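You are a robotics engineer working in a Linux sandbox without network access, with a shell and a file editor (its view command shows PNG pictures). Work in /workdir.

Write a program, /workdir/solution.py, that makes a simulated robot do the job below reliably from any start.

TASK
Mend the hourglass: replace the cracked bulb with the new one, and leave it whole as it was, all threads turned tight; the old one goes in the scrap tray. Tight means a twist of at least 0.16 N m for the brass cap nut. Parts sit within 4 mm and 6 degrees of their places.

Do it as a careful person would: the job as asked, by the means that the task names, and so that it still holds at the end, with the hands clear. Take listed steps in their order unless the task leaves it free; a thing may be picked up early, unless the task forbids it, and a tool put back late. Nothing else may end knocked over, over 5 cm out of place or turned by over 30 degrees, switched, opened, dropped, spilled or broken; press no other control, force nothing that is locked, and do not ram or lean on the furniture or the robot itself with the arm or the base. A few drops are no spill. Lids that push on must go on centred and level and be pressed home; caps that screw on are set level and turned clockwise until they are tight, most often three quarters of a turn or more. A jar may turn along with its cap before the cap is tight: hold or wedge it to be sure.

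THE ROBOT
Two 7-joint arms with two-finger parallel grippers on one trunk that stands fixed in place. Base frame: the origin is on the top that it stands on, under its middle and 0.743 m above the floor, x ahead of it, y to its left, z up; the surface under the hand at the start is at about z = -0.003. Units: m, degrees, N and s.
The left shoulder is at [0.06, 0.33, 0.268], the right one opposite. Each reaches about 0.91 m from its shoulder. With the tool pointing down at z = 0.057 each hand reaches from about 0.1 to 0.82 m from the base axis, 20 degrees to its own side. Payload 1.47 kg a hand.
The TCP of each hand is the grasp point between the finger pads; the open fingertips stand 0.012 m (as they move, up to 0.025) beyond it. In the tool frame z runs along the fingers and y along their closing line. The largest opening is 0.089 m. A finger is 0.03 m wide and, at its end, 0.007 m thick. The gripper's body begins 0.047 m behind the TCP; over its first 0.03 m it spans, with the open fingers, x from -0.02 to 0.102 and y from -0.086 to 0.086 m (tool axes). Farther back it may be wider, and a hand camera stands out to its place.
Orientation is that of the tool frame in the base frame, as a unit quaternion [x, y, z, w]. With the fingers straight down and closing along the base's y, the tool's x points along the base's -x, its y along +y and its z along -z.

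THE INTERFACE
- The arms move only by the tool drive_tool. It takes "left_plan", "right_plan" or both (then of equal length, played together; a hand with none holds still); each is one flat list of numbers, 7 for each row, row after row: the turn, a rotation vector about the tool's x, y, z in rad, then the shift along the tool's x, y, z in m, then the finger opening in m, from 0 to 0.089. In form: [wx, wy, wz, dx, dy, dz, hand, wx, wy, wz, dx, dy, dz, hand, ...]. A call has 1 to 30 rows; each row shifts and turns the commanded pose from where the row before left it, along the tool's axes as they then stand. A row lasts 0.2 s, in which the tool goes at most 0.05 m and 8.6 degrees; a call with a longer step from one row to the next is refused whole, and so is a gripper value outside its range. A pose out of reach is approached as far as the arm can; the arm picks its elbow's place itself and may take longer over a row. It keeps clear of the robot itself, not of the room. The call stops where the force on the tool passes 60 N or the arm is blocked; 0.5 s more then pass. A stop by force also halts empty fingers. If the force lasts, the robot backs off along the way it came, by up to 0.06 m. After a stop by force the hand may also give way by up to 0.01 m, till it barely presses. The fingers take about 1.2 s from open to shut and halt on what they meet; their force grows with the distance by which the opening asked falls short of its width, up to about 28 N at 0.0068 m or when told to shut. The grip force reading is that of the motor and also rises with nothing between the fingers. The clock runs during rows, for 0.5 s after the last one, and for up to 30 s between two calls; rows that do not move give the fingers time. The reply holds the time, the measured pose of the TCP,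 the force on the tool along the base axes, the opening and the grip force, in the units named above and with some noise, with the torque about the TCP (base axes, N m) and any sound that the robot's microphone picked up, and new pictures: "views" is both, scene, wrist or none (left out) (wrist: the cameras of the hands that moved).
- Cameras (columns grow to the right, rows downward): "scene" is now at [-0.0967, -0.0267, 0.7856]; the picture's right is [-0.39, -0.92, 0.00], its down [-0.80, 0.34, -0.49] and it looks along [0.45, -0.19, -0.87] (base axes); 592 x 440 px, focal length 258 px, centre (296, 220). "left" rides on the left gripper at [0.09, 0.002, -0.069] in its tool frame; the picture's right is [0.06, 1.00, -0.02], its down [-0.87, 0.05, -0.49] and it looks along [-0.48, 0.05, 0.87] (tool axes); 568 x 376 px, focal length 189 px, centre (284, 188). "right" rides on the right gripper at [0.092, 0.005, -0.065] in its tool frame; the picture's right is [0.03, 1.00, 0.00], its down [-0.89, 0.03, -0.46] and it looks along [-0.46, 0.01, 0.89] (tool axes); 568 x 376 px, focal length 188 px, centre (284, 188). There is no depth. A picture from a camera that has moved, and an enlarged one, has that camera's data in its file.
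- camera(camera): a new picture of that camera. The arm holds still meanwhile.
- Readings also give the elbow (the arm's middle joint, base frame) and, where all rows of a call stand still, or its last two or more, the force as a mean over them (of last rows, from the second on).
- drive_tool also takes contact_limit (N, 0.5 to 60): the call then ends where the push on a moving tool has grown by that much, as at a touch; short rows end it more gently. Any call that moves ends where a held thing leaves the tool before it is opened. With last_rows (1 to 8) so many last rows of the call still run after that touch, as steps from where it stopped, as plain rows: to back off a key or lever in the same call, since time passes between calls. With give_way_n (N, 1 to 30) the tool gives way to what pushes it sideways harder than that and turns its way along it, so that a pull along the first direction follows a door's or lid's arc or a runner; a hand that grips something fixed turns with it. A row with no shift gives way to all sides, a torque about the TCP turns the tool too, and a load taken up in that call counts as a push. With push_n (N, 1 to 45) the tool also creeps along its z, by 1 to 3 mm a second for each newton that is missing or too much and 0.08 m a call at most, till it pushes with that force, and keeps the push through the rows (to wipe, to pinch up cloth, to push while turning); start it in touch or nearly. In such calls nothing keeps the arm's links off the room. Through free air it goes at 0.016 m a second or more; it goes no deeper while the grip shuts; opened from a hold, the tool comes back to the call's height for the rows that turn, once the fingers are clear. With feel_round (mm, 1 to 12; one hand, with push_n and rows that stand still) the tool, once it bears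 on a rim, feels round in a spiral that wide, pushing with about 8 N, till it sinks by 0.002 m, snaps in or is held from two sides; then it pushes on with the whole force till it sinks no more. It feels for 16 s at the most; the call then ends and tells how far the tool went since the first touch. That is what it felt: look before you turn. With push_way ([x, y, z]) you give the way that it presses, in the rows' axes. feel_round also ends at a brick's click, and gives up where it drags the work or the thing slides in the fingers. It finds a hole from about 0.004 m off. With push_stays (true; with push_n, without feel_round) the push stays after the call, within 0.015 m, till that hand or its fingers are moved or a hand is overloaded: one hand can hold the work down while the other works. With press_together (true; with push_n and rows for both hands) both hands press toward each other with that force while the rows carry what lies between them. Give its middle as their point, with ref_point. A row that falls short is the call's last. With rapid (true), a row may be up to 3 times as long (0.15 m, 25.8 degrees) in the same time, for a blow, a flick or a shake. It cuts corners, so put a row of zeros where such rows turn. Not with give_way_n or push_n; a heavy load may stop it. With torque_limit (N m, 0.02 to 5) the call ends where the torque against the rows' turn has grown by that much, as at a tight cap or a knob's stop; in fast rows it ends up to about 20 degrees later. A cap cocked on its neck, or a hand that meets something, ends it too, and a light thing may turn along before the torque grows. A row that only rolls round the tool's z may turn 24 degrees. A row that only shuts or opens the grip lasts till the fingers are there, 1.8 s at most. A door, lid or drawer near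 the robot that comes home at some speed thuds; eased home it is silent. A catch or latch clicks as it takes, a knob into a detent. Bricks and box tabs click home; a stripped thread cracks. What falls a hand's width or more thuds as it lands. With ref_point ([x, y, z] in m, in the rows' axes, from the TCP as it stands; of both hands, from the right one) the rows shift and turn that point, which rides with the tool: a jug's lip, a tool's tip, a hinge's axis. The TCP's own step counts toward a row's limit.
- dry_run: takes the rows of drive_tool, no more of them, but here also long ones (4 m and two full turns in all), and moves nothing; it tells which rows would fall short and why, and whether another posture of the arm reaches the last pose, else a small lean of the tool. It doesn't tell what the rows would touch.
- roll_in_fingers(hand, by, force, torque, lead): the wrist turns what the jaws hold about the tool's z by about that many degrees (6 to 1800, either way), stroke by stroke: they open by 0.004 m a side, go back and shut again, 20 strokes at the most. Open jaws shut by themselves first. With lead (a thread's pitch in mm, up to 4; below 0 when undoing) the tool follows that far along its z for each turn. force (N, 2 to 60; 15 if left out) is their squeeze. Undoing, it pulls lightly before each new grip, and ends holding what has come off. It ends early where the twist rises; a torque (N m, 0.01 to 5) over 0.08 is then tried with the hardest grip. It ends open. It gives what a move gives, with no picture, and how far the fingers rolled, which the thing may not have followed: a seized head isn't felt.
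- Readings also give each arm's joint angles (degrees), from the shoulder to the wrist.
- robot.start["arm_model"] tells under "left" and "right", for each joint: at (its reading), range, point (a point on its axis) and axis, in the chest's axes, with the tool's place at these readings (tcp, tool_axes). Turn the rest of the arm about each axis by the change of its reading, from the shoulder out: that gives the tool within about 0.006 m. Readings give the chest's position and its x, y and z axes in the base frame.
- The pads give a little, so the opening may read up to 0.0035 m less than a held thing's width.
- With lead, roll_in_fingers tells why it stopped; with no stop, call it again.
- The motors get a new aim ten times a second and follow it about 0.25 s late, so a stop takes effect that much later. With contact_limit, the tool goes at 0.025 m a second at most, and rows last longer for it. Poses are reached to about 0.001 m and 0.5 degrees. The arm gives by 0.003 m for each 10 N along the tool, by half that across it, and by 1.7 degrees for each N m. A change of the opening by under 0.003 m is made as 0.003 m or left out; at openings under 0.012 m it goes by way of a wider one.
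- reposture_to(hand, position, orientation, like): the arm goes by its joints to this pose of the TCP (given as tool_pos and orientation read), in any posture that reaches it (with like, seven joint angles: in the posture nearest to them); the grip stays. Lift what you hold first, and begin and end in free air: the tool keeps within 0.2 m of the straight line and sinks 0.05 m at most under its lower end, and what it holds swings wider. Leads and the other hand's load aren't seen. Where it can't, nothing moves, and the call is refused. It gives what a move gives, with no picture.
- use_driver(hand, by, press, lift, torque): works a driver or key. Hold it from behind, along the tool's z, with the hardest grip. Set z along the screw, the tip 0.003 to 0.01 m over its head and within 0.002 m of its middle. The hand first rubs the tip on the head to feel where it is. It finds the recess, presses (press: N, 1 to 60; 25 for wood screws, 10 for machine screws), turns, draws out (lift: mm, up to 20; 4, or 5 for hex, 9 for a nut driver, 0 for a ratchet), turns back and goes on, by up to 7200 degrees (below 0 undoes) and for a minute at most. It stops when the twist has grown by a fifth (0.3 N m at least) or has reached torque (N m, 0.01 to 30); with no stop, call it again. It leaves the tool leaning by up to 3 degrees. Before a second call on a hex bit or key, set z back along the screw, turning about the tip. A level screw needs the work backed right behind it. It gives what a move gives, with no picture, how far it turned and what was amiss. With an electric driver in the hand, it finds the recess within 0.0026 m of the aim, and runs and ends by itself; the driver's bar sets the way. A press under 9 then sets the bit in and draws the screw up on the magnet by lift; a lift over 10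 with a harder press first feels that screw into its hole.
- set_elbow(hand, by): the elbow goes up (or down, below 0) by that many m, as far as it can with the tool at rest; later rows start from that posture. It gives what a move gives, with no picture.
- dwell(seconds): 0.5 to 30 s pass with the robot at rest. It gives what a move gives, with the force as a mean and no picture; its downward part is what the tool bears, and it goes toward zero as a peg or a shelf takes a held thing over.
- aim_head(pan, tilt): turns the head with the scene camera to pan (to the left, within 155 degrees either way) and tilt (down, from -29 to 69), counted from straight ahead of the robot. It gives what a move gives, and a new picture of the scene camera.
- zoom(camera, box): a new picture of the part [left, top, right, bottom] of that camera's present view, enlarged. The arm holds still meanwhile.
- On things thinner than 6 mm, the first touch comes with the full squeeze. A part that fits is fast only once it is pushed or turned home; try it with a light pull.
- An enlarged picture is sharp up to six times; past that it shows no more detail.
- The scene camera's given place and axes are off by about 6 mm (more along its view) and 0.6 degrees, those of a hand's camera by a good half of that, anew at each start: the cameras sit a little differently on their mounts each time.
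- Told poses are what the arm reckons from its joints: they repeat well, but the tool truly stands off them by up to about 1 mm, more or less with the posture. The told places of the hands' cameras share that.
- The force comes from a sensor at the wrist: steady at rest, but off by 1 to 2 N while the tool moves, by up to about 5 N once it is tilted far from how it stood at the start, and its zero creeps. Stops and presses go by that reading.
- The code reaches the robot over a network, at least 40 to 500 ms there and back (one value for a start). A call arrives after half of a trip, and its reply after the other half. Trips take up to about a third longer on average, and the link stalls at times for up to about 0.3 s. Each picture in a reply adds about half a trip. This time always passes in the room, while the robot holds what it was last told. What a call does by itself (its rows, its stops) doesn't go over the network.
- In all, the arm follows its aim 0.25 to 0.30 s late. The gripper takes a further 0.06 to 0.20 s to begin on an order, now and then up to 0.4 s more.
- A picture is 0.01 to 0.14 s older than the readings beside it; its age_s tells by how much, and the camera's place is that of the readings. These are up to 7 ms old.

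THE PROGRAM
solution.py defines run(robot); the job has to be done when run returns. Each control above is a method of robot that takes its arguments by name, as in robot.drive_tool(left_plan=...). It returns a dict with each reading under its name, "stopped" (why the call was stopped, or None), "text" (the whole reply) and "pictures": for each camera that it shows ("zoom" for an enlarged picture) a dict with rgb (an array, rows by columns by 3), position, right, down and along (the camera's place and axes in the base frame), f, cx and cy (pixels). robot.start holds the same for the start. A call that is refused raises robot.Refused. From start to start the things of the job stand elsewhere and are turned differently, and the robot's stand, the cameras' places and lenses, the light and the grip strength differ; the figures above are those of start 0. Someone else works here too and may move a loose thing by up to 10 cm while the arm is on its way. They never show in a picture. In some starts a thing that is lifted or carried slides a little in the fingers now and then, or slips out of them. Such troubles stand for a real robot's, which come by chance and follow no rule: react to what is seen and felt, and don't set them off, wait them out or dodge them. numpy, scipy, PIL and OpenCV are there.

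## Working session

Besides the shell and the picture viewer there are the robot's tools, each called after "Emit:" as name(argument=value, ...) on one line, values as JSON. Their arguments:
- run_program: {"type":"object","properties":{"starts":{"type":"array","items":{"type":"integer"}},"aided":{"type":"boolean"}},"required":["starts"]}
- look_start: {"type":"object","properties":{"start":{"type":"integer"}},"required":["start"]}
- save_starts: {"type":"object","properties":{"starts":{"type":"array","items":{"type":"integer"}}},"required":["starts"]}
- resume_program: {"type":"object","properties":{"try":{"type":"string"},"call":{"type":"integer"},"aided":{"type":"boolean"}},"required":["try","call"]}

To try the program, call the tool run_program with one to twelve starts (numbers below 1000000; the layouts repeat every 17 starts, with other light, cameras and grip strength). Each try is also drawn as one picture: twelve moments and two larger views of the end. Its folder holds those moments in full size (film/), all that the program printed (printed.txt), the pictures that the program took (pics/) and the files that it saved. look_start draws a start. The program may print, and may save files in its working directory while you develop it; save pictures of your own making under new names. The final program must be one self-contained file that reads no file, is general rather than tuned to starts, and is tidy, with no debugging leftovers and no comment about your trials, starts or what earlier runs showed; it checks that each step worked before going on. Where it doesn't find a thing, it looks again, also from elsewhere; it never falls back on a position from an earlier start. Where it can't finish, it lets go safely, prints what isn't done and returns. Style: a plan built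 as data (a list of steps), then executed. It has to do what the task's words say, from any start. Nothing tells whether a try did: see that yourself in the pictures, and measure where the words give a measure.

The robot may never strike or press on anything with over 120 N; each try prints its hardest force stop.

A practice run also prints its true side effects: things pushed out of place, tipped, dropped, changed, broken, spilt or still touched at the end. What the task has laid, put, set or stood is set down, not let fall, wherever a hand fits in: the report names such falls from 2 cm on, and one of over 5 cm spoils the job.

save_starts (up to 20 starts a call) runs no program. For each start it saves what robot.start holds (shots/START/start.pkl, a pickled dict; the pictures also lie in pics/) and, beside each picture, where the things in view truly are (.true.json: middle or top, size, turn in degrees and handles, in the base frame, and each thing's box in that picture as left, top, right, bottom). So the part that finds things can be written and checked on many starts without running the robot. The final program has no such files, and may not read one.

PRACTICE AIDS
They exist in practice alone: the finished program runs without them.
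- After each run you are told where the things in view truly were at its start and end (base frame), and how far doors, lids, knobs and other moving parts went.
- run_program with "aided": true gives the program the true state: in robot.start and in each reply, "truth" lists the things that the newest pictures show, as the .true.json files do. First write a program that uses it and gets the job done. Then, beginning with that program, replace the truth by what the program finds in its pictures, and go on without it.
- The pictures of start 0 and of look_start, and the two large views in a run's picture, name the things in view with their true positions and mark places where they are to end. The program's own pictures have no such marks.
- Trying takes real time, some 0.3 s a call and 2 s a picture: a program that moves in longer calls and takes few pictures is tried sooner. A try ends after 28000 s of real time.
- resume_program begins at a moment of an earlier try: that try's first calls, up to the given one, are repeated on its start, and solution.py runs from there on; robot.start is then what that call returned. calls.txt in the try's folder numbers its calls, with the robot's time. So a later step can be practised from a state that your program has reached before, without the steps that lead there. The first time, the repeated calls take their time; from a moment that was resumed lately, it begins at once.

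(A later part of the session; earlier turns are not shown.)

```bash
cd /workdir && wc -l dev/p*.py && cat dev/p8_steps.py
```

```text
  102 dev/p1_geometry.py
   89 dev/p2_shapes.py
  202 dev/p3_vision.py
  176 dev/p4_things.py
  365 dev/p5_arm.py
  296 dev/p6_bench.py
  218 dev/p7_fallen.py
  502 dev/p8_steps.py
 1950 total
# ---------------------------------------------------------------- getting ready

def survey(bench):
    """Find everything on the table roughly, with both hands' cameras and the head's."""
    arms = sorted((bench.worker, bench.helper), key=lambda arm: abs(arm.position[1]))
    for arm in arms:
        arm.rise(CEILING)
        arm.reposture(LOOKOUT)
    bench.overview = [bench.link.scene_view(), *(arm.view() for arm in arms)]
    for swing in (0, 40, 20):
        for arm in arms if swing else ():
            arm.reposture(LOOKOUT + swing * np.eye(7)[0])
            bench.overview.append(arm.view())
            arm.reposture(LOOKOUT)
        for thing in bench.things.values():
            thing.pose = None
        if all([bench.spot(thing, bench.overview, grid(*thing.area, thing.step, bench.table))
                for thing in bench.on_table]):
            break
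    for thing in (bench.stand, bench.new_bulb, bench.tray):
        if not thing.pose:
            raise Trouble(f'the {thing.name} is nowhere to be seen')
    strips = grid((0.2, -0.9), (0.5, 0.9), 0.02, bench.table).reshape(16, -1, 3)
    table = strips[0, bench.bare(strips).mean(0) > 0.4, 1]
    walls = [drum(5.0, 2.0, at=(0.2, y)) for y in (table.min(initial=-0.4) - 5.1, table.max(initial=0.4) + 5.1)]
    bench.fixtures = np.vstack([MAST, *walls])


def move_efforts(bench, places, arm, other):
    """For each place, how awkward it is to bring the stand there and to have an arm work on it."""
    start = bench.stand.pose.origin
    way = start + np.array([0, 1 / 3, 2 / 3, 1])[:, None, None] * (places - start)
    spacing = gap(placed(bench.stand.bulk, way, 0), bench.bodies(bench.hourglass))
    radius, distance = apart(places, arm.shoulder), apart(places, start)
    wants = [0.25 - apart(places, other.shoulder), 0.27 - radius, radius - arm.reach(0.31) + 0.04,
             0.205 - apart(places, MAST[0]), 3 * (np.minimum(spacing[0], 0.04) - spacing.min(0))]
    unknown = (distance > STAND_RADIUS + 0.04) & ~bench.bare(places)
    return distance + 0.05 * (distance > MM) + 5 * np.maximum(wants, 0).sum(0) + unknown


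def work_place(bench, arm, other):
    """The nearest place for the stand at which an arm has room to work, and how awkward that is."""
    places = around(bench.stand.pose.origin, 0.17, 0.01)
    effort = move_efforts(bench, places, arm, other)
    stretch = sum(max(abs(apart(thing.pose.origin, arm.shoulder) - 0.42) - 0.22, 0)
                  for thing in (bench.new_bulb, bench.tray))
    return places[effort.argmin()], effort.min() + 20 * stretch + 0.1 * apart(bench.tray.pose.origin, arm.shoulder)


def choose_arms(bench):
    """Give the work to the arm that is better placed, and fold the other one out of its way."""
    pair = bench.worker, bench.helper
    bench.worker, bench.helper = min(pair, pair[::-1], key=lambda arms: work_place(bench, *arms)[1])
    helper = bench.helper
    work = np.vstack([drum(0.17, 0.7, at=thing.pose.origin) for thing in (bench.stand, bench.new_bulb, bench.tray)])

    def hindrance(joints):
        crowding = np.maximum(0.15 - gap(helper.chain.body(joints)[:, None], work), 0)
        return (helper.room_on_way(joints, bench.bodies()) < 0.02) + (crowding ** 2).sum() + 2e-5 * np.abs(joints).sum()

    helper.rest = min((np.array([turn, -20, swing - turn, 100, 0, 100, 0.0])
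                       for turn in (0, 60, 115) for swing in (0, -25, -50)), key=hindrance)
    helper.reposture(helper.rest)


def calibrate(bench):
    """Find the stand's size and pose exactly, and with them how the hand's camera is mounted."""
    arm, stand, plate = bench.worker, bench.stand, bench.plate
    if not (bench.seek(stand, 0.13) or bench.seek(stand, 0.35)):
        raise Trouble('the stand is nowhere to be seen')
    arm.mount_error = np.zeros(6)
    views = bench.views_from(stand.top + LOOK_HEIGHT * UP, 4, stand.pose.point(stand.detail[:, POINT]), 0.012)
    rough, poses = stand.pose, []
    places, sizes = around(rough.origin, 0.024, 2 * MM), np.arange(0.9, 1.11, 0.015) / rough.scale
    for view in views:
        stand.pose, _ = search([view], copies(plate.outline, plate.seat), rough, places, 2 * MM, sizes=sizes)
        poses.append(bench.match(stand, [view], 2 * MM, any_turn=True)[0])
    slopes = np.vstack([np.hstack([np.eye(3), -view.tool.axes[:, :2]]) for view in views] + [0.15 * np.eye(5)[3:]])
    tops = [pose.point(STUD_TOP * UP) for pose in poses]
    solution = np.linalg.lstsq(slopes, np.concatenate([*tops, (0, 0)]), rcond=None)[0]
    for view in views:
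        view.correct([*solution[3:], 0, 0, 0, 0])
    yaw = heading(toward(3 * np.array([pose.yaw for pose in poses])).sum(0)) / 3
    pose = Pose(solution[:3], turned(yaw * UP), np.mean([pose.scale for pose in poses])).shifted(-STUD_TOP * UP)
    pose, score = fit(views, stand.detail, pose, z=8 * MM, yaw=2, scale=0.03, mount=(3 * MM, 3 * MM, 0, 0.4, 0.4, 0.4))
    bench.place_stand(pose)
    if score < 0.35:
        raise Trouble('the top of the hourglass does not show clearly')

    knob = plate.top
    top = bench.touch(knob)
    table = bench.touch(at_height(bench.free_places(0.02, fingertip(0.0))[0], pose.origin[2] + top - knob[2]))
    scale = (top - table) / (PLATE_SEAT + KNOB_TOP)
    if abs(scale - pose.scale) > 0.05:
        raise Trouble('the hourglass does not feel as tall as it looks')
    camera = np.mean([(view.origin - knob) @ view.tool.axes for view in views], axis=0)
    arm.mount_error = views[0].error + np.pad((scale / pose.scale - 1) * camera + (knob[2] - top) * UP, (0, 3))
    bench.table, bench.home = table, Pose(at_height(pose.origin, table), pose.axes, scale)
    for thing in (stand, *bench.parts):
        thing.sizes = (scale,)
    bench.place_stand(bench.home)


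def shift_stand(bench, goal):
    """Lift the whole hourglass a little by its knob and carry it to a pose."""
    arm, stand, plate = bench.worker, bench.stand, bench.plate
    for _ in range(4):
        way, turn = goal.origin - stand.pose.origin, wrap(goal.yaw - stand.pose.yaw)
        if np.linalg.norm(way) < 2.5 * MM and abs(turn) < 3:
            return
        arm.opening = plate.span + SLACK
        there = TWISTS + arm.azimuth(plate.grasp) + turn - arm.azimuth(plate.grasp + way)
        room = np.minimum(bench.twist_room(plate.grasp, bench.hourglass),
                          arm.room(plate.grasp + way, there, bench.obstacles(bench.hourglass)))
        askew = np.abs(toward(TWISTS + arm.azimuth(plate.grasp)) @ way)
        bench.reach_for(plate, bench.best_twist(np.minimum(room, 0.02) - 0.1 * askew - (np.abs(there) > TWISTS[-1])))
        arm.close_on(plate)
        start, held = arm.tool, stand.pose.seen_from(arm.tool)
        for share, lift, step in ((0, 0.02, 4 * MM), (1, 0.02, 8 * MM), (1, 0.0, 2 * MM)):
            hand = Pose(start.origin + share * way + lift * UP, turned(share * turn * UP) @ start.axes)
            if arm.play(arm.rows_through(arm.line(hand, step))):
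                break
        bench.place_stand(arm.tool.carrying(held).upright(bench.table))
        bench.leave(plate)
        bench.find_stand()
    raise Trouble('the stand does not stay where it is put')


def make_room(bench):
    """Where the stand is too close to the robot for the hand to turn over it, move it out."""
    pose = bench.stand.pose
    if apart(work_place(bench, bench.worker, bench.helper)[0], pose.origin) > MM:
        bench.seek(bench.new_bulb, 0.13)
        bench.find_stand()
        shift_stand(bench, Pose(work_place(bench, bench.worker, bench.helper)[0], pose.axes, pose.scale))


def put_back(bench):
    bench.find_stand()
    shift_stand(bench, bench.home)


# ---------------------------------------------------------------- nuts

SNUG, TIGHT, FIRM = 0.09, 0.18, 0.26   # twists in N m
LEAN = 50                              # how far from upright the hand that holds the stand leans
PECKS = np.vstack([np.zeros(3), ring(1.5 * MM, 0.0, 6)])


def stroke_range(bench, nut):
    """The widest range of twists through which the hand can turn over a nut's post."""
    seat = bench.stand.pose.point(nut.seat)
    free = bench.free_twists(seat + (nut.grip + fingertip(nut.span)) * UP, bench.hourglass)
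    run = max(np.split(free, np.flatnonzero(np.diff(free) > 9) + 1), key=len)
    if len(run) < 5:
        raise Trouble(f'the hand has no room to turn the {nut.name}')
    return run[0], run[-1]


def stroke(bench, nut, start, end, rate=ROW_ROLL, **options):
    """Grip a nut anew at one twist and turn it to another; tells whether the twist stopped it."""
    arm = bench.worker
    if arm.opening == 0.0:
        arm.play(arm.fingers(nut.span + SLACK) + arm.roll(start - arm.twist))
        seen = bench.glance(bench.stand, 0.01)
        if not seen:
            raise Trouble('the stand is no longer where it was seen')
        bench.place_stand(seen)
        arm.settle(arm.pose_for(nut.grasp, start))
    start = arm.twist
    stopped = arm.play(arm.fingers(0.0) + arm.roll(end - start, max((end - start) / 360 * PITCH, -nut.rise), rate),
                       **options)
    if not arm.pinches(nut):
        nut.mounted, nut.lost = False, True
        raise Trouble(f'the fingers lost the {nut.name}')
    nut.rise = float(np.clip(nut.rise + (arm.twist - start) / 360 * PITCH, 0, THREAD))
    bench.place_stand(bench.stand.pose)
    return 'torque' in (stopped or '')


def is_threaded(arm):
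    """Tell by a light pull whether the nut in the fingers is on its thread."""
    return arm.creep(arm.position[2] + 0.012, 2.5, MM)


def take_off_nut(bench, nut):
    arm = bench.worker
    if not is_mounted(bench, nut):
        return
    bench.find_stand()
    arm.opening = nut.span + SLACK
    low, high = stroke_range(bench, nut)
    bench.reach_for(nut, low)
    for _ in range(int(3600 / (high - low))):
        stroke(bench, nut, low, high)
        if nut.rise > THREAD * 0.6 and not is_threaded(arm):
            nut.pose = nut.pose.upright(nut.pose.origin[2] + arm.position[2] - nut.grasp[2])
            arm.carry(nut)
            return lay_aside(bench)
    raise Trouble(f'the {nut.name} does not come off')


def start_nut(bench, nut):
    """Set a nut on its stud and turn it till the thread takes it."""
    arm = bench.worker
    bench.pick(nut)
    low, high = stroke_range(bench, nut)
    for peck in PECKS:
        if -3 * MM < bench.lower(bench.stand.pose.point(nut.seat) + THREAD * UP + peck, high, 0.017) < 5 * MM:
            arm.play([arm.row(shift=(0, 0, MM))] + arm.roll(low - high, (low - high) / 360 * PITCH))
            if is_threaded(arm):
                arm.load, nut.mounted, nut.rise = None, True, THREAD - PITCH / 2
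                return bench.place_stand(bench.stand.pose)
    raise Trouble(f'the {nut.name} does not take the thread')


def screw_on_nut(bench, nut):
    arm = bench.worker
    bench.find_stand()
    mounted = is_mounted(bench, nut)
    arm.opening = nut.span + SLACK
    low, high = stroke_range(bench, nut)
    if mounted:
        bench.reach_for(nut, high)
    else:
        start_nut(bench, nut)
    stopped = False
    for _ in range(int(3600 / (high - low)) + 4):
        rate = 4 if stopped else ROW_ROLL if nut.rise > 1.5 * MM else 16
        stopped = stroke(bench, nut, min(high, low + 60) if stopped else high, low, rate, torque_limit=SNUG)
        if stopped and rate == 4:
            nut.rise = 0.0
            bench.leave(nut)
            return check_seated(bench, nut)
    raise Trouble(f'the {nut.name} does not run down')


def hold_poses(bench, pose):
    """Ways for the helper to lean its fingertips on the base of the stand in that pose, best first."""
    helper, worker = bench.helper, bench.worker
    worker.opening = bench.nuts[0].span + SLACK
    grasps = [pose.point(nut.seat) + (nut.grip + fingertip(nut.span)) * UP for nut in bench.nuts]
    things = bench.bodies(bench.hourglass)
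    fixed = np.vstack([things, worker.body[:-5]])
    crowd = np.vstack([things, drum(STAND_RADIUS * pose.scale, bench.plate.top[2], at=pose.origin)])
    options = []
    for middle, aside, side in product((60, 180, 300), range(-56, 57, 16), (-90, 90)):
        out = pose.yaw + middle + aside
        along, across = -np.sin(np.radians(LEAN)) * toward(out) - np.cos(np.radians(LEAN)) * UP, toward(out + side)
        axes = np.column_stack([across, np.cross(along, across), along])
        near = pose.point(0.05 * toward(middle) + BASE_TOP * UP) + 0.013 * UP - fingertip(0) * along
        way = [Pose(near + 0.05 * toward(out) + rise * UP, axes) for rise in (0.22, 0.03)] + [Pose(near, axes)]
        swing = helper.azimuth(near - 0.25 * along) * helper.chain.spindles[0, 2]
        seeds = [np.array([swing, 0, 0, 140, bend, 55, roll]) for bend in (-55, 0, 55) for roll in range(-120, 121, 60)]
        nearest = max(seeds, key=lambda seed: (helper.chain.forward(seed)[0].axes * axes).sum())
        low = helper.chain.solve(way[-1], nearest)
        high = None if low is None else helper.chain.solve(way[0], low)
        if high is None or low[3] > 168 or abs(low[2]) > 60:
            continue
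        body = helper.chain.body(low)[3:]
        room = min(gap(body, fixed), gap(body[-6:], helper.body[:1]), helper.room_on_way(high, crowd),
                   *(np.percentile(worker.room(grasp, TWISTS, body), 65) for grasp in grasps))
        if room > CLEARANCE / 2:
            options.append((min(room, 0.06) - 2e-4 * abs(aside) - 2e-3 * max(low[3] - 155, 0), high, way))
    return [option[1:] for option in sorted(options, key=lambda option: -option[0])]


def turn_to_helper(bench):
    """Turn the stand, and move it if need be, till the helper can get at its base."""
    pose = bench.stand.pose
    places = around(pose.origin, 0.09, 0.03)
    efforts = move_efforts(bench, places, bench.worker, bench.helper)
    for place, turn in product(places[np.argsort(efforts)[:14]], (30, -30, 60)):
        goal = Pose(place, turned(turn * UP) @ pose.axes, pose.scale)
        if len(hold_poses(bench, goal)) > 1:
            return shift_stand(bench, goal)


def step_back(bench):
    arm = bench.worker
    bench.go(arm.chain.forward(LOOKOUT)[0].origin, 0)


def hold_stand(bench):
    """Press the stand down on the table with the other hand, so that it cannot turn along."""
    helper = bench.helper
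    release_stand(bench)
    bench.find_stand()
    options = hold_poses(bench, bench.stand.pose)
    step_back(bench)
    helper.play(helper.fingers(0.0))
    for joints, way in options[:6]:
        try:
            helper.reposture(joints)
        except Trouble:
            continue
        if helper.can_follow(way[1:]):
            bench.way_out = way[1::-1]
            helper.move(helper.line(way[1], 0.025))
            helper.move(helper.line(way[2], 0.015))
            helper.creep(way[2].origin[2] - 0.016, 3, 2 * MM)
            idle = helper.reading('force')[2]
            helper.play([helper.row()] * 5, push_n=20, push_way=-UP @ helper.tool.axes, push_stays=True)
            if helper.reading('force')[2] - idle < 10:
                raise Trouble('the fingers do not bear on the base')
            return
        helper.reposture(helper.rest)
    bench.find_stand()
    turn_to_helper(bench)
    raise Trouble('the other hand does not get to the base')


def release_stand(bench):
    helper = bench.helper
    if bench.way_out:
        step_back(bench)
        with suppress(Trouble):
            helper.move(helper.line(Pose(helper.position + 0.025 * UP, helper.tool.axes), 4 * MM))
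        while bench.way_out:
            helper.move(helper.line(bench.way_out[0], 0.025))
            bench.way_out.pop(0)
        helper.reposture(helper.rest)


def tighten_nut(bench, nut):
    """Turn a seated nut on slowly, well past the twist asked for, and test it with a new grip."""
    arm = bench.worker
    arm.opening = nut.span + SLACK
    low, high = stroke_range(bench, nut)
    middle, half = (low + high) / 2, min((high - low) / 2, 45)
    bench.go(nut.grasp + 0.04 * UP, middle + half)
    bench.place_stand(bench.glance(bench.stand, 0.02) or bench.stand.pose)
    bench.reach_for(nut, middle + half)
    for attempt in range(12):
        firm = stroke(bench, nut, middle + half, middle - half, 4, torque_limit=FIRM)
        if (firm or attempt % 3 == 2) and stroke(bench, nut, middle + half / 2, middle - half, 4, torque_limit=TIGHT):
            arm.play(arm.roll(-8, rate=4))
            return bench.leave(nut)
    raise Trouble(f'the {nut.name} does not get tight')


# ---------------------------------------------------------------- loose parts

def take_off(bench, part):
    if is_mounted(bench, part):
        bench.find_stand()
        bench.pick(part)
        lay_aside(bench)


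def find_tray(bench):
    if not (bench.seek(bench.tray, 0.13) or bench.seek(bench.tray, 0.35)):
        raise Trouble('the scrap tray is nowhere to be seen')


def scrap(bench, bulb):
    """Stand the cracked bulb in the tray or, where it has fallen over, lay it there lengthwise."""
    arm, tray = bench.worker, bench.tray
    find_tray(bench)
    floor = tray.pose.point(4 * MM * UP)
    if bulb.mounted:
        bench.find_stand()
    else:
        locate(bench, bulb)
    if is_handy(bench, bulb):
        bench.pick(bulb)
    else:
        gather(bench, bulb)
    if not bulb.askew:
        bench.set_down(floor, [tray])
    elif not any(lay_down(bench, floor, twist, 0.0)
                 for twist in sorted(arm.twist_for(floor, tray.pose.yaw + np.array([0, 180])), key=abs)):
        raise Trouble(f'the hand does not get the {bulb.name} over the scrap tray')


def check_scrapped(bench, bulb):
    find_tray(bench)
    locate(bench, bulb)
    if (np.abs((bulb.middle - bench.tray.pose.origin) @ bench.tray.pose.axes)[:2] > (0.055, 0.028)).any():
        scrap(bench, bulb)
        raise Trouble(f'the {bulb.name} does not stay in the scrap tray')


def check_seated(bench, part):
    """See that a part that was just put in sits in its place."""
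    seat = bench.stand.pose.point(part.seat)
    pose = bench.measure(part)
    if pose is None:
        raise Trouble(f'the {part.name} does not show in its place')
    if part in bench.nuts:
        part.rise = max(pose.origin[2] - seat[2], 0.0) * (pose.origin[2] - seat[2] > 2 * MM)
        seated = not part.rise
    else:
        part.pose = pose
        seated = part.mounted = apart(pose.origin, seat) < 3 * MM and abs(pose.origin[2] - seat[2]) < 3 * MM
    if not seated:
        raise Trouble(f'the {part.name} does not sit in its place')


def put_in(bench, part):
    """Fetch the new bulb, the collar or the plate and let it down into its place."""
    arm, stand = bench.worker, bench.stand
    if not part.mounted and (part.lost or not is_handy(bench, part)):
        retrieve(bench, part)
    bench.find_stand()
    seat = stand.pose.point(part.seat)
    if part is bench.collar and not part.mounted:
        seat = at_height((bench.measure(bench.new_bulb) or stand.pose).origin, seat[2])
    if part is bench.new_bulb and not part.mounted:
        bench.seek(part, 0.13)
    if is_mounted(bench, part):
        return check_seated(bench, part)
    if part is bench.plate:
        there = arm.twist_for(seat, TWISTS + arm.azimuth(part.grasp) + stand.pose.yaw - part.pose.yaw)
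        room = np.minimum(bench.twist_room(part.grasp, [part]),
                          arm.room(seat + 0.04 * UP, there, bench.obstacles([part, *bench.hourglass])))
        bench.pick(part, bench.best_twist(room - (np.abs(there) > 140)))
        twist = arm.twist_for(seat, arm.tool.yaw + stand.pose.yaw - part.pose.yaw)
    else:
        bench.pick(part)
        twist = bench.frame_twist()
    above, push = stand.top[2] + 0.013 - seat[2], 7 if part is bench.plate else 4
    for peck in PECKS:
        if abs(bench.lower(seat + peck, twist, above, push)) < 3 * MM:
            arm.let_go()
            part.mounted = True
            bench.leave(part)
            return check_seated(bench, part)
    raise Trouble(f'the {part.name} does not go into its place')


# ---------------------------------------------------------------- the plan

@dataclass(frozen=True)
class Step:
    words: str
    action: callable
    thing: str = None
    needed: bool = True                # whether the job ends where this step fails

    def __str__(self):
        return self.words.format(self.thing)


ATTEMPTS = 5

PLAN = [
    Step('look over the table', survey),
    Step('choose the working arm', choose_arms),
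    Step('measure the hourglass', calibrate),
    Step('make room to work', make_room, needed=False),
    *(Step('take off the {}', take_off_nut, name) for name in NUT_NAMES),
    Step('take off the {}', take_off, 'top plate'),
    Step('take off the {}', take_off, 'cork collar'),
    Step('put the {} in the scrap tray', scrap, 'cracked bulb'),
    Step('see that the {} stays in the tray', check_scrapped, 'cracked bulb', needed=False),
    Step('put in the {}', put_in, 'new bulb'),
    Step('put on the {}', put_in, 'cork collar'),
    Step('put on the {}', put_in, 'top plate'),
    *(Step('screw on the {}', screw_on_nut, name) for name in NUT_NAMES),
    Step('hold the stand', hold_stand, needed=False),
    *(Step('tighten the {}', tighten_nut, name, needed=False) for name in NUT_NAMES),
    Step('let go of the stand', release_stand),
    Step('put the hourglass back in its place', put_back),
    Step('take the hands away', step_back),
]

RETREAT = [
    Step('free the working hand', free_hand),
    Step('let go of the stand', release_stand),
    Step('take the hands away', step_back),
]


def perform(bench, step):
    """Try a step several times, with the hand freed in between; gives the last trouble, or None."""
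    things = [bench.things[step.thing]] if step.thing else []
    trouble = None
    bench.worker.barred.clear()
    for _ in range(ATTEMPTS):
        try:
            if trouble:
                free_hand(bench)
            step.action(bench, *things)
            return None
        except Exception as latest:    # whatever goes wrong, the hands still have to let go safely
            trouble = latest
    return trouble


def run(robot):
    bench, undone = Bench(robot), []
    for index, step in enumerate(PLAN):
        trouble = perform(bench, step)
        if trouble:
            print(f'Could not {step}, because {trouble}.')
            undone += PLAN[index:] if step.needed else [step]
            for way_out in RETREAT if step.needed else RETREAT[:1]:
                perform(bench, way_out)
            if step.needed:
                break
    print('Not done: ' + '; '.join(map(str, undone)) + '.' if undone else 'The hourglass is mended.')
```

```bash
cd /workdir && cat dev/p5_arm.py
```

```text
# ---------------------------------------------------------------- arms
# A hand that points down is placed by its TCP and its twist: the heading of its camera's side,
# counted from the line that runs from the shoulder through the TCP.

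ROW_SHIFT, ROW_TURN, ROW_ROLL, ROWS_IN_A_CALL = 0.04, 8.0, 23.9, 30
CARE = 2.5                             # how many times slower the hand goes across with a load
TWISTS = np.arange(-152.0, 153.0, 8.0)
CLEARANCE = 0.015
CEILING, LEANING_HEIGHT = 0.43, 0.27
HAND_LENGTH = 0.247                    # from the wrist to the TCP
LOOKOUT = np.array([0.0, -31.0, 0.0, 113.0, 0.0, 98.0, 0.0])


class Link:
    """The robot, with its latest readings."""

    def __init__(self, robot):
        self.robot = robot
        self.readings = dict(robot.start)

    def call(self, control, **arguments):
        plain = {name: np.asarray(value).tolist() for name, value in arguments.items()}
        try:
            reply = getattr(self.robot, control)(**plain)
        except self.robot.Refused as refusal:
            raise Trouble(f'the robot refused {control} ({refusal})') from refusal
        self.readings.update(reply)
        return reply

    def scene_view(self):
        return View(self.call('aim_head', pan=0, tilt=62)['pictures']['scene'])


class Chain:
    """The joints and links of an arm."""

    def __init__(self, model, chest):
        self.rest = np.array(model['at'])
        self.low, self.high = np.transpose(model['range']) + [[8], [-8]]
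        self.pivots = np.array(model['point']) + chest
        self.spindles = np.array(model['axis']) / np.linalg.norm(model['axis'], axis=1, keepdims=True)
        self.tool = Pose(np.array(model['tcp']) + chest, turned(turn_of(np.transpose(model['tool_axes']))))

    def forward(self, joints):
        """The tool's pose, and a point on each joint's axis and its direction."""
        link, pivots, spindles = Pose(np.zeros(3), np.eye(3)), [], []
        turns = turned(self.spindles * (joints - self.rest)[:, None])
        for pivot, spindle, turn in zip(self.pivots, self.spindles, turns):
            pivots.append(link.point(pivot))
            spindles.append(link.axes @ spindle)
            link = link.carrying(Pose(pivot - turn @ pivot, turn))
        return link.carrying(self.tool), np.array(pivots), np.array(spindles)

    def solve(self, goal, joints):
        """Joint angles near the given ones that bring the tool to a pose, or None."""
        for _ in range(60):
            tool, pivots, spindles = self.forward(joints)
            miss = np.concatenate([goal.origin - tool.origin, 0.2 * np.radians(turn_of(goal.axes @ tool.axes.T))])
            if np.linalg.norm(miss) < MM:
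                return joints
            slopes = np.hstack([np.cross(spindles, tool.origin - pivots), 0.2 * spindles])
            move = np.degrees(slopes @ np.linalg.solve(slopes.T @ slopes + 1e-3 * np.eye(6), miss))
            joints = np.clip(joints + move * min(1, 20 / np.abs(move).max()), self.low, self.high)
        return None

    def body(self, joints):
        """The room that the arm takes up, from its foot to its fingers."""
        tool, (_, shoulder, upper, elbow, wrist, _, flange), spindles = self.forward(joints)
        bulge = shoulder + 0.06 * spindles[1]
        hand = [((0, 0, 0), 0.022), ((0, 0, -0.06), 0.04), ((0.08, 0, -0.08), 0.035), ((0, 0, -0.13), 0.05)]
        return np.vstack([drum(0.068, shoulder[2] + 0.05, -0.02, shoulder), drum(0.1, 0.02, -0.02, shoulder),
                          *(ball(point, 0.055) for point in np.linspace(bulge, upper, 4)), ball(elbow, 0.09),
                          *(ball(point, 0.07) for point in np.linspace(elbow, wrist, 5)[1:]), ball(flange, 0.05),
                          *(ball(tool.point(point), radius) for point, radius in hand)])


class Arm:
    def __init__(self, link, side):
        self.link, self.side = link, side
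        self.chain = Chain(link.readings['arm_model'][side], link.readings['chest position'])
        self.shoulder = self.chain.pivots[1]
        self.aim = self.tool           # the commanded pose, from which the next rows start
        self.opening = 0.088
        self.mount_error = np.zeros(6)
        self.first_view = self.view()
        self.rest = LOOKOUT            # its posture while the other arm works
        self.barred = []               # places that its camera did not get to
        self.load = None               # the thing in the fingers
        self.held = None               # its pose in the tool's frame

    # ---- where it is

    def reading(self, name):
        return np.array(self.link.readings[f'{self.side}_{name}'], float)

    @property
    def position(self):
        return self.reading('tool_pos')

    @property
    def tool(self):
        return Pose(self.position, Rotation.from_quat(self.reading('orientation')).as_matrix())

    @property
    def twist(self):
        return self.twist_for(self.position, self.tool.yaw)

    @property
    def body(self):
        return self.chain.body(self.reading('joint angles'))

    def azimuth(self, point):
        return heading(point - self.shoulder)

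    def twist_for(self, point, yaw):
        return wrap(yaw - self.azimuth(point))

    def pose_for(self, point, twist, lean=0.0):
        return Pose(point, downward(self.azimuth(point) + twist, lean))

    def natural_joints(self, point, twist):
        """Rough joint angles for a place and twist, with the elbow over the line to the hand."""
        sign = self.chain.spindles[0, 2]
        return np.array([sign * self.azimuth(point), 0, 0, 120, 0, 60, -sign * twist])

    def reach(self, height):
        """How far from the shoulder the TCP gets at this height, pointing down."""
        return 0.076 + np.sqrt(0.63 ** 2 - (height + HAND_LENGTH - self.shoulder[2]) ** 2)

    def reaches(self, pose):
        wrist = pose.point(-HAND_LENGTH * UP)
        return apart(wrist, self.shoulder) < self.reach(wrist[2] - HAND_LENGTH)

    def hand_bulk(self, lean):
        """The room that the hand and its load take up, counted from the TCP."""
        half = (self.load.width if self.load else self.opening) / 2
        pairs = [(0.009, half + 0.005, 0.008, 0.02, -0.025), (-0.009, half + 0.005, 0.008, 0.02, -0.025),
                 (0, half + 0.014, 0.022, 0.05, 0.012), (0, 0.035, 0.032, 0.11, 0.047)]
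        bulk = np.vstack([*(drum(*size, (x, side * y)) for x, y, *size in pairs for side in (-1, 1)),
                          *(drum(0.046, z + 0.04, z) for z in np.arange(0.06, 0.29, 0.04)),
                          drum(0.036, 0.115, 0.047, (0.078, 0))])
        centres = np.column_stack([bulk[:, :2], bulk[:, 3:].mean(1)])
        bulk += (centres @ tipped(0, -lean).T - centres)[:, [0, 1, 1, 2, 2]]
        if self.load:
            return np.vstack([bulk, self.load.body(Pose(np.zeros(3), downward(0, lean)).carrying(self.held))])
        return bulk

    def room(self, points, twists, obstacles, lean=0.0):
        """The gap between the hand and the obstacles at these places and twists."""
        return gap(placed(self.hand_bulk(lean), points, self.azimuth(points) + twists), obstacles)

    # ---- seeing

    def view(self, points=None, margin=0.0):
        """A picture from the hand's camera, enlarged around the points if there are any."""
        if points is None:
            picture = self.link.call('camera', camera=self.side)['pictures'][self.side]
        else:
            camera = self.first_view
            camera.correct(self.mount_error)
            points = camera.tool.point((points - self.position) @ self.tool.axes)
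            size = np.array(camera.clear.shape[::-1])
            pixels = np.clip(camera.project(points), 0, size)
            span = np.ptp(pixels, axis=0) + 2.4 * margin / camera.pixel_size(points.mean(0))
            half = size / 2 * np.clip((span / size).max(), 1 / 6, 1)
            middle = np.clip((pixels.min(0) + pixels.max(0)) / 2, half, size - half)
            box = np.round([*middle - half, *middle + half]).astype(int)
            picture = self.link.call('zoom', camera=self.side, box=box)['pictures']['zoom']
        return View(picture, self.tool, float(self.reading('width')), self.mount_error)

    # ---- moving

    def row(self, turn=(0, 0, 0), shift=(0, 0, 0)):
        return np.round([*np.radians(turn), *shift, self.opening], 7)

    def rows_through(self, poses):
        steps = [pose.seen_from(before) for before, pose in zip([self.aim, *poses], poses)]
        return [self.row(turn_of(step.axes), step.origin) for step in steps]

    def play(self, rows, **options):
        """Run the rows; gives why the robot stopped short, or None."""
        for first in range(0, len(rows), ROWS_IN_A_CALL):
            part = rows[first:first + ROWS_IN_A_CALL]
            stopped = self.link.call('drive_tool', **{f'{self.side}_plan': np.ravel(part)}, **options)['stopped']
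            for row in part:
                self.aim = self.tool if stopped else self.aim.carrying(Pose(row[3:6], turned(np.degrees(row[:3]))))
            self.track_load()
            if stopped:
                return stopped
        return None

    def move(self, poses):
        """Go through the poses, in free air."""
        for _ in range(2):
            stopped = self.play(self.rows_through(poses))
            miss = poses[-1].seen_from(self.tool)
            distance, angle = np.linalg.norm(miss.origin), np.linalg.norm(turn_of(miss.axes))
            if distance > 2 * MM or angle > 0.8:
                self.aim = self.tool
            if stopped or distance > 0.03 or angle > 10:
                break
            if distance < 6 * MM:
                return
            poses = self.line(poses[-1])
        self.barred.append(ball(poses[-1].point([0.1, 0, -0.08]), 0.01))
        raise Trouble(f'the {self.side} arm fell short ({stopped or "out of reach"})')

    def line(self, goal, step=ROW_SHIFT):
        """Poses on the straight way to a pose."""
        way = goal.seen_from(self.aim)
        turn = turn_of(way.axes)
        count = int(max(np.linalg.norm(way.origin) / step, np.linalg.norm(turn) / ROW_TURN)) + 1
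        return [self.aim.carrying(Pose(share * way.origin, turned(share * turn)))
                for share in np.arange(1, count + 1) / count]

    def rise(self, height):
        if self.position[2] < height - 5 * MM:
            self.follow([(at_height(self.position, height), self.twist)])

    def backed_off(self, height):
        """The aim, moved to a height: along the fingers where they slant a little, else plumb."""
        way = self.aim.axes[:, 2] if 150 < self.aim.tilt < 172 else UP
        return Pose(self.aim.origin + (height - self.aim.origin[2]) * way / way[2], self.aim.axes)

    def unlean(self):
        """Lift a leaning hand clear, and point its fingers down again."""
        if self.aim.tilt < 176:
            self.move(self.line(self.backed_off(max(LEANING_HEIGHT, self.position[2])), ROW_SHIFT / 2))
            self.move(self.line(Pose(self.aim.origin, downward(heading(self.aim.axes[:, 1]) + 90))))

    def settle(self, goal):
        """Take out what is left between the tool and a pose close by."""
        for _ in range(3):
            if np.linalg.norm((goal.origin - self.position) * [1, 1, 0.6]) > 0.7 * MM:
                self.aim = Pose(0.3 * self.aim.origin + 0.7 * self.position, self.aim.axes)
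                self.move(self.line(goal))

    def creep(self, height, limit, step):
        """Go up or down to a height, or till something is met; tells whether it was."""
        for attempt in range(5):
            start = self.position
            if not self.play(self.rows_through(self.line(self.backed_off(height), step)), contact_limit=limit):
                return False
            if attempt and abs(self.position[2] - start[2]) < 1.5 * MM:
                break
        return True

    def roll(self, by, rise=0.0, rate=ROW_ROLL):
        """Rows that raise the twist by an angle while the tool rises."""
        count = max(int(np.ceil(abs(by) / rate)), 1)
        return [self.row((0, 0, -by / count), (0, 0, -rise / count))] * count

    def course(self, stops):
        """Places and twists, one for each row, that swing about the shoulder through the stops."""
        polar = [(self.azimuth(point), apart(point, self.shoulder), point[2], twist) for point, twist in stops]
        steps = polar[:1]
        for start, end in zip(np.array(polar), np.array(polar[1:])):
            swing, out, rise, twist = end - start
            across = np.hypot(np.radians(swing) * max(start[1], end[1]), out)
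            length = np.hypot(across * (CARE if self.load else 1), rise)
            count = int(np.ceil(max(length / ROW_SHIFT, abs(swing) / ROW_TURN, abs(twist) / 360)))
            rest = swing + twist - np.clip(swing + twist, -ROW_TURN * count, ROW_TURN * count)
            arrived = end - [0, 0, 0, rest]
            steps += [*np.linspace(start, arrived, count + 1)[1:],
                      *np.linspace(arrived, end, int(np.ceil(abs(rest) / ROW_ROLL)) + 1)[1:]]
        azimuths, radii, heights, twists = np.transpose(steps[1:] or steps)
        radii = np.minimum(radii, self.reach(heights))
        return at_height(self.shoulder, 0) + radii[:, None] * toward(azimuths) + heights[:, None] * UP, twists

    def follow(self, stops):
        start = self.aim.origin, self.twist_for(self.aim.origin, self.aim.yaw)
        self.move([self.pose_for(*step) for step in zip(*self.course([start, *stops]))])

    def travel(self, goal, twist, obstacles):
        """Rise as far as needed to clear the obstacles, go across and come down to the goal."""
        start, first = self.aim.origin, self.twist_for(self.aim.origin, self.aim.yaw)
        ends = np.array([at_height(start, CEILING), at_height(goal, CEILING)])
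        needed = min(CLEARANCE, self.room(ends, np.array([first, twist]), obstacles).min() - MM)
        lowest = max(min(start[2], CEILING), goal[2])
        middle = (start + goal) / 2
        turning_places = [None, start, goal, middle, middle + [0.1, 0, 0], self.shoulder + [0.38, 0, 0]]
        routes = product(np.arange(lowest, max(lowest, CEILING) + 0.01, 0.012), turning_places)

        def length(route):
            return 2 * route[0] + apart(start if route[1] is None else route[1], ends).sum()

        best, best_room = None, 0.0
        for height, via in sorted(routes, key=lambda route: round(length(route), 4)):
            detour = [] if via is None else [(via, first), (via, twist)]
            across = [(at_height(point, height), roll) for point, roll in [(start, first), *detour, (goal, twist)]]
            room = self.room(*self.course(across), obstacles).min()
            if room > best_room:
                best, best_room = across, room
            if best and best_room >= needed:
                break
        if not best:
            raise Trouble('there is no clear way for the hand')
        self.follow([*best, (goal, twist)])

    def reposture(self, joints):
        tool = self.chain.forward(joints)[0]
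        stopped = self.link.call('reposture_to', hand=self.side, position=tool.origin, like=joints,
                                 orientation=Rotation.from_matrix(tool.axes).as_quat())['stopped']
        self.aim = self.tool
        if stopped:
            raise Trouble(f'the {self.side} arm fell short ({stopped})')

    def straighten(self, obstacles):
        """Where the elbow has wandered off to one side, bring it back over the line to the hand."""
        for share in (1, 0.5, 1):
            joints = self.reading('joint angles')
            if abs(joints[2]) < (55 if self.load else 30):
                return
            with suppress(Trouble):
                self.rise(0.25 - self.hand_bulk(0)[:, 3].min())
            upright = self.natural_joints(self.position, self.twist)
            joints = self.chain.solve(self.aim, joints + share * (upright - joints))
            if joints is not None and self.room_on_way(joints, obstacles) > CLEARANCE:
                with suppress(Trouble):
                    self.reposture(joints)

    def room_on_way(self, joints, obstacles):
        """The gap between the arm and the obstacles on its way to these joint angles."""
        way = np.linspace(self.reading('joint angles'), joints, 9)[1:]
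        return gap(np.array([self.chain.body(step)[3:] for step in way]), obstacles).min()

    def can_follow(self, poses):
        reply = self.link.call('dry_run', **{f'{self.side}_plan': np.ravel(self.rows_through(poses))})
        return 'fall short' not in reply['text']

    # ---- holding

    def fingers(self, opening):
        """Rows that bring the fingers to an opening."""
        self.opening = opening
        return [self.row()] * 2

    def pinches(self, thing):
        return abs(self.reading('width') - thing.span) < 2.5 * MM + 0.04 * thing.width

    def close_on(self, thing):
        self.play(self.fingers(0.0))
        if not self.pinches(thing):
            thing.lost = not thing.mounted
            raise Trouble(f'the fingers missed the {thing.name}')

    def carry(self, thing):
        self.load, self.held, thing.mounted = thing, thing.pose.seen_from(self.tool), False
        self.held.origin[1] -= self.held.point(thing.grip * UP)[1]

    def track_load(self):
        thing = self.load
        if thing:
            thing.pose = self.tool.carrying(self.held)
            if self.reading('width') < 0.6 * thing.width:
                self.load, thing.lost = None, True
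                raise Trouble(f'the {thing.name} slipped out of the fingers')

    def let_go(self):
        self.load = None
        if self.opening == 0.0:
            self.play(self.fingers(min(float(self.reading('width')) + 0.013, 0.088)))
```

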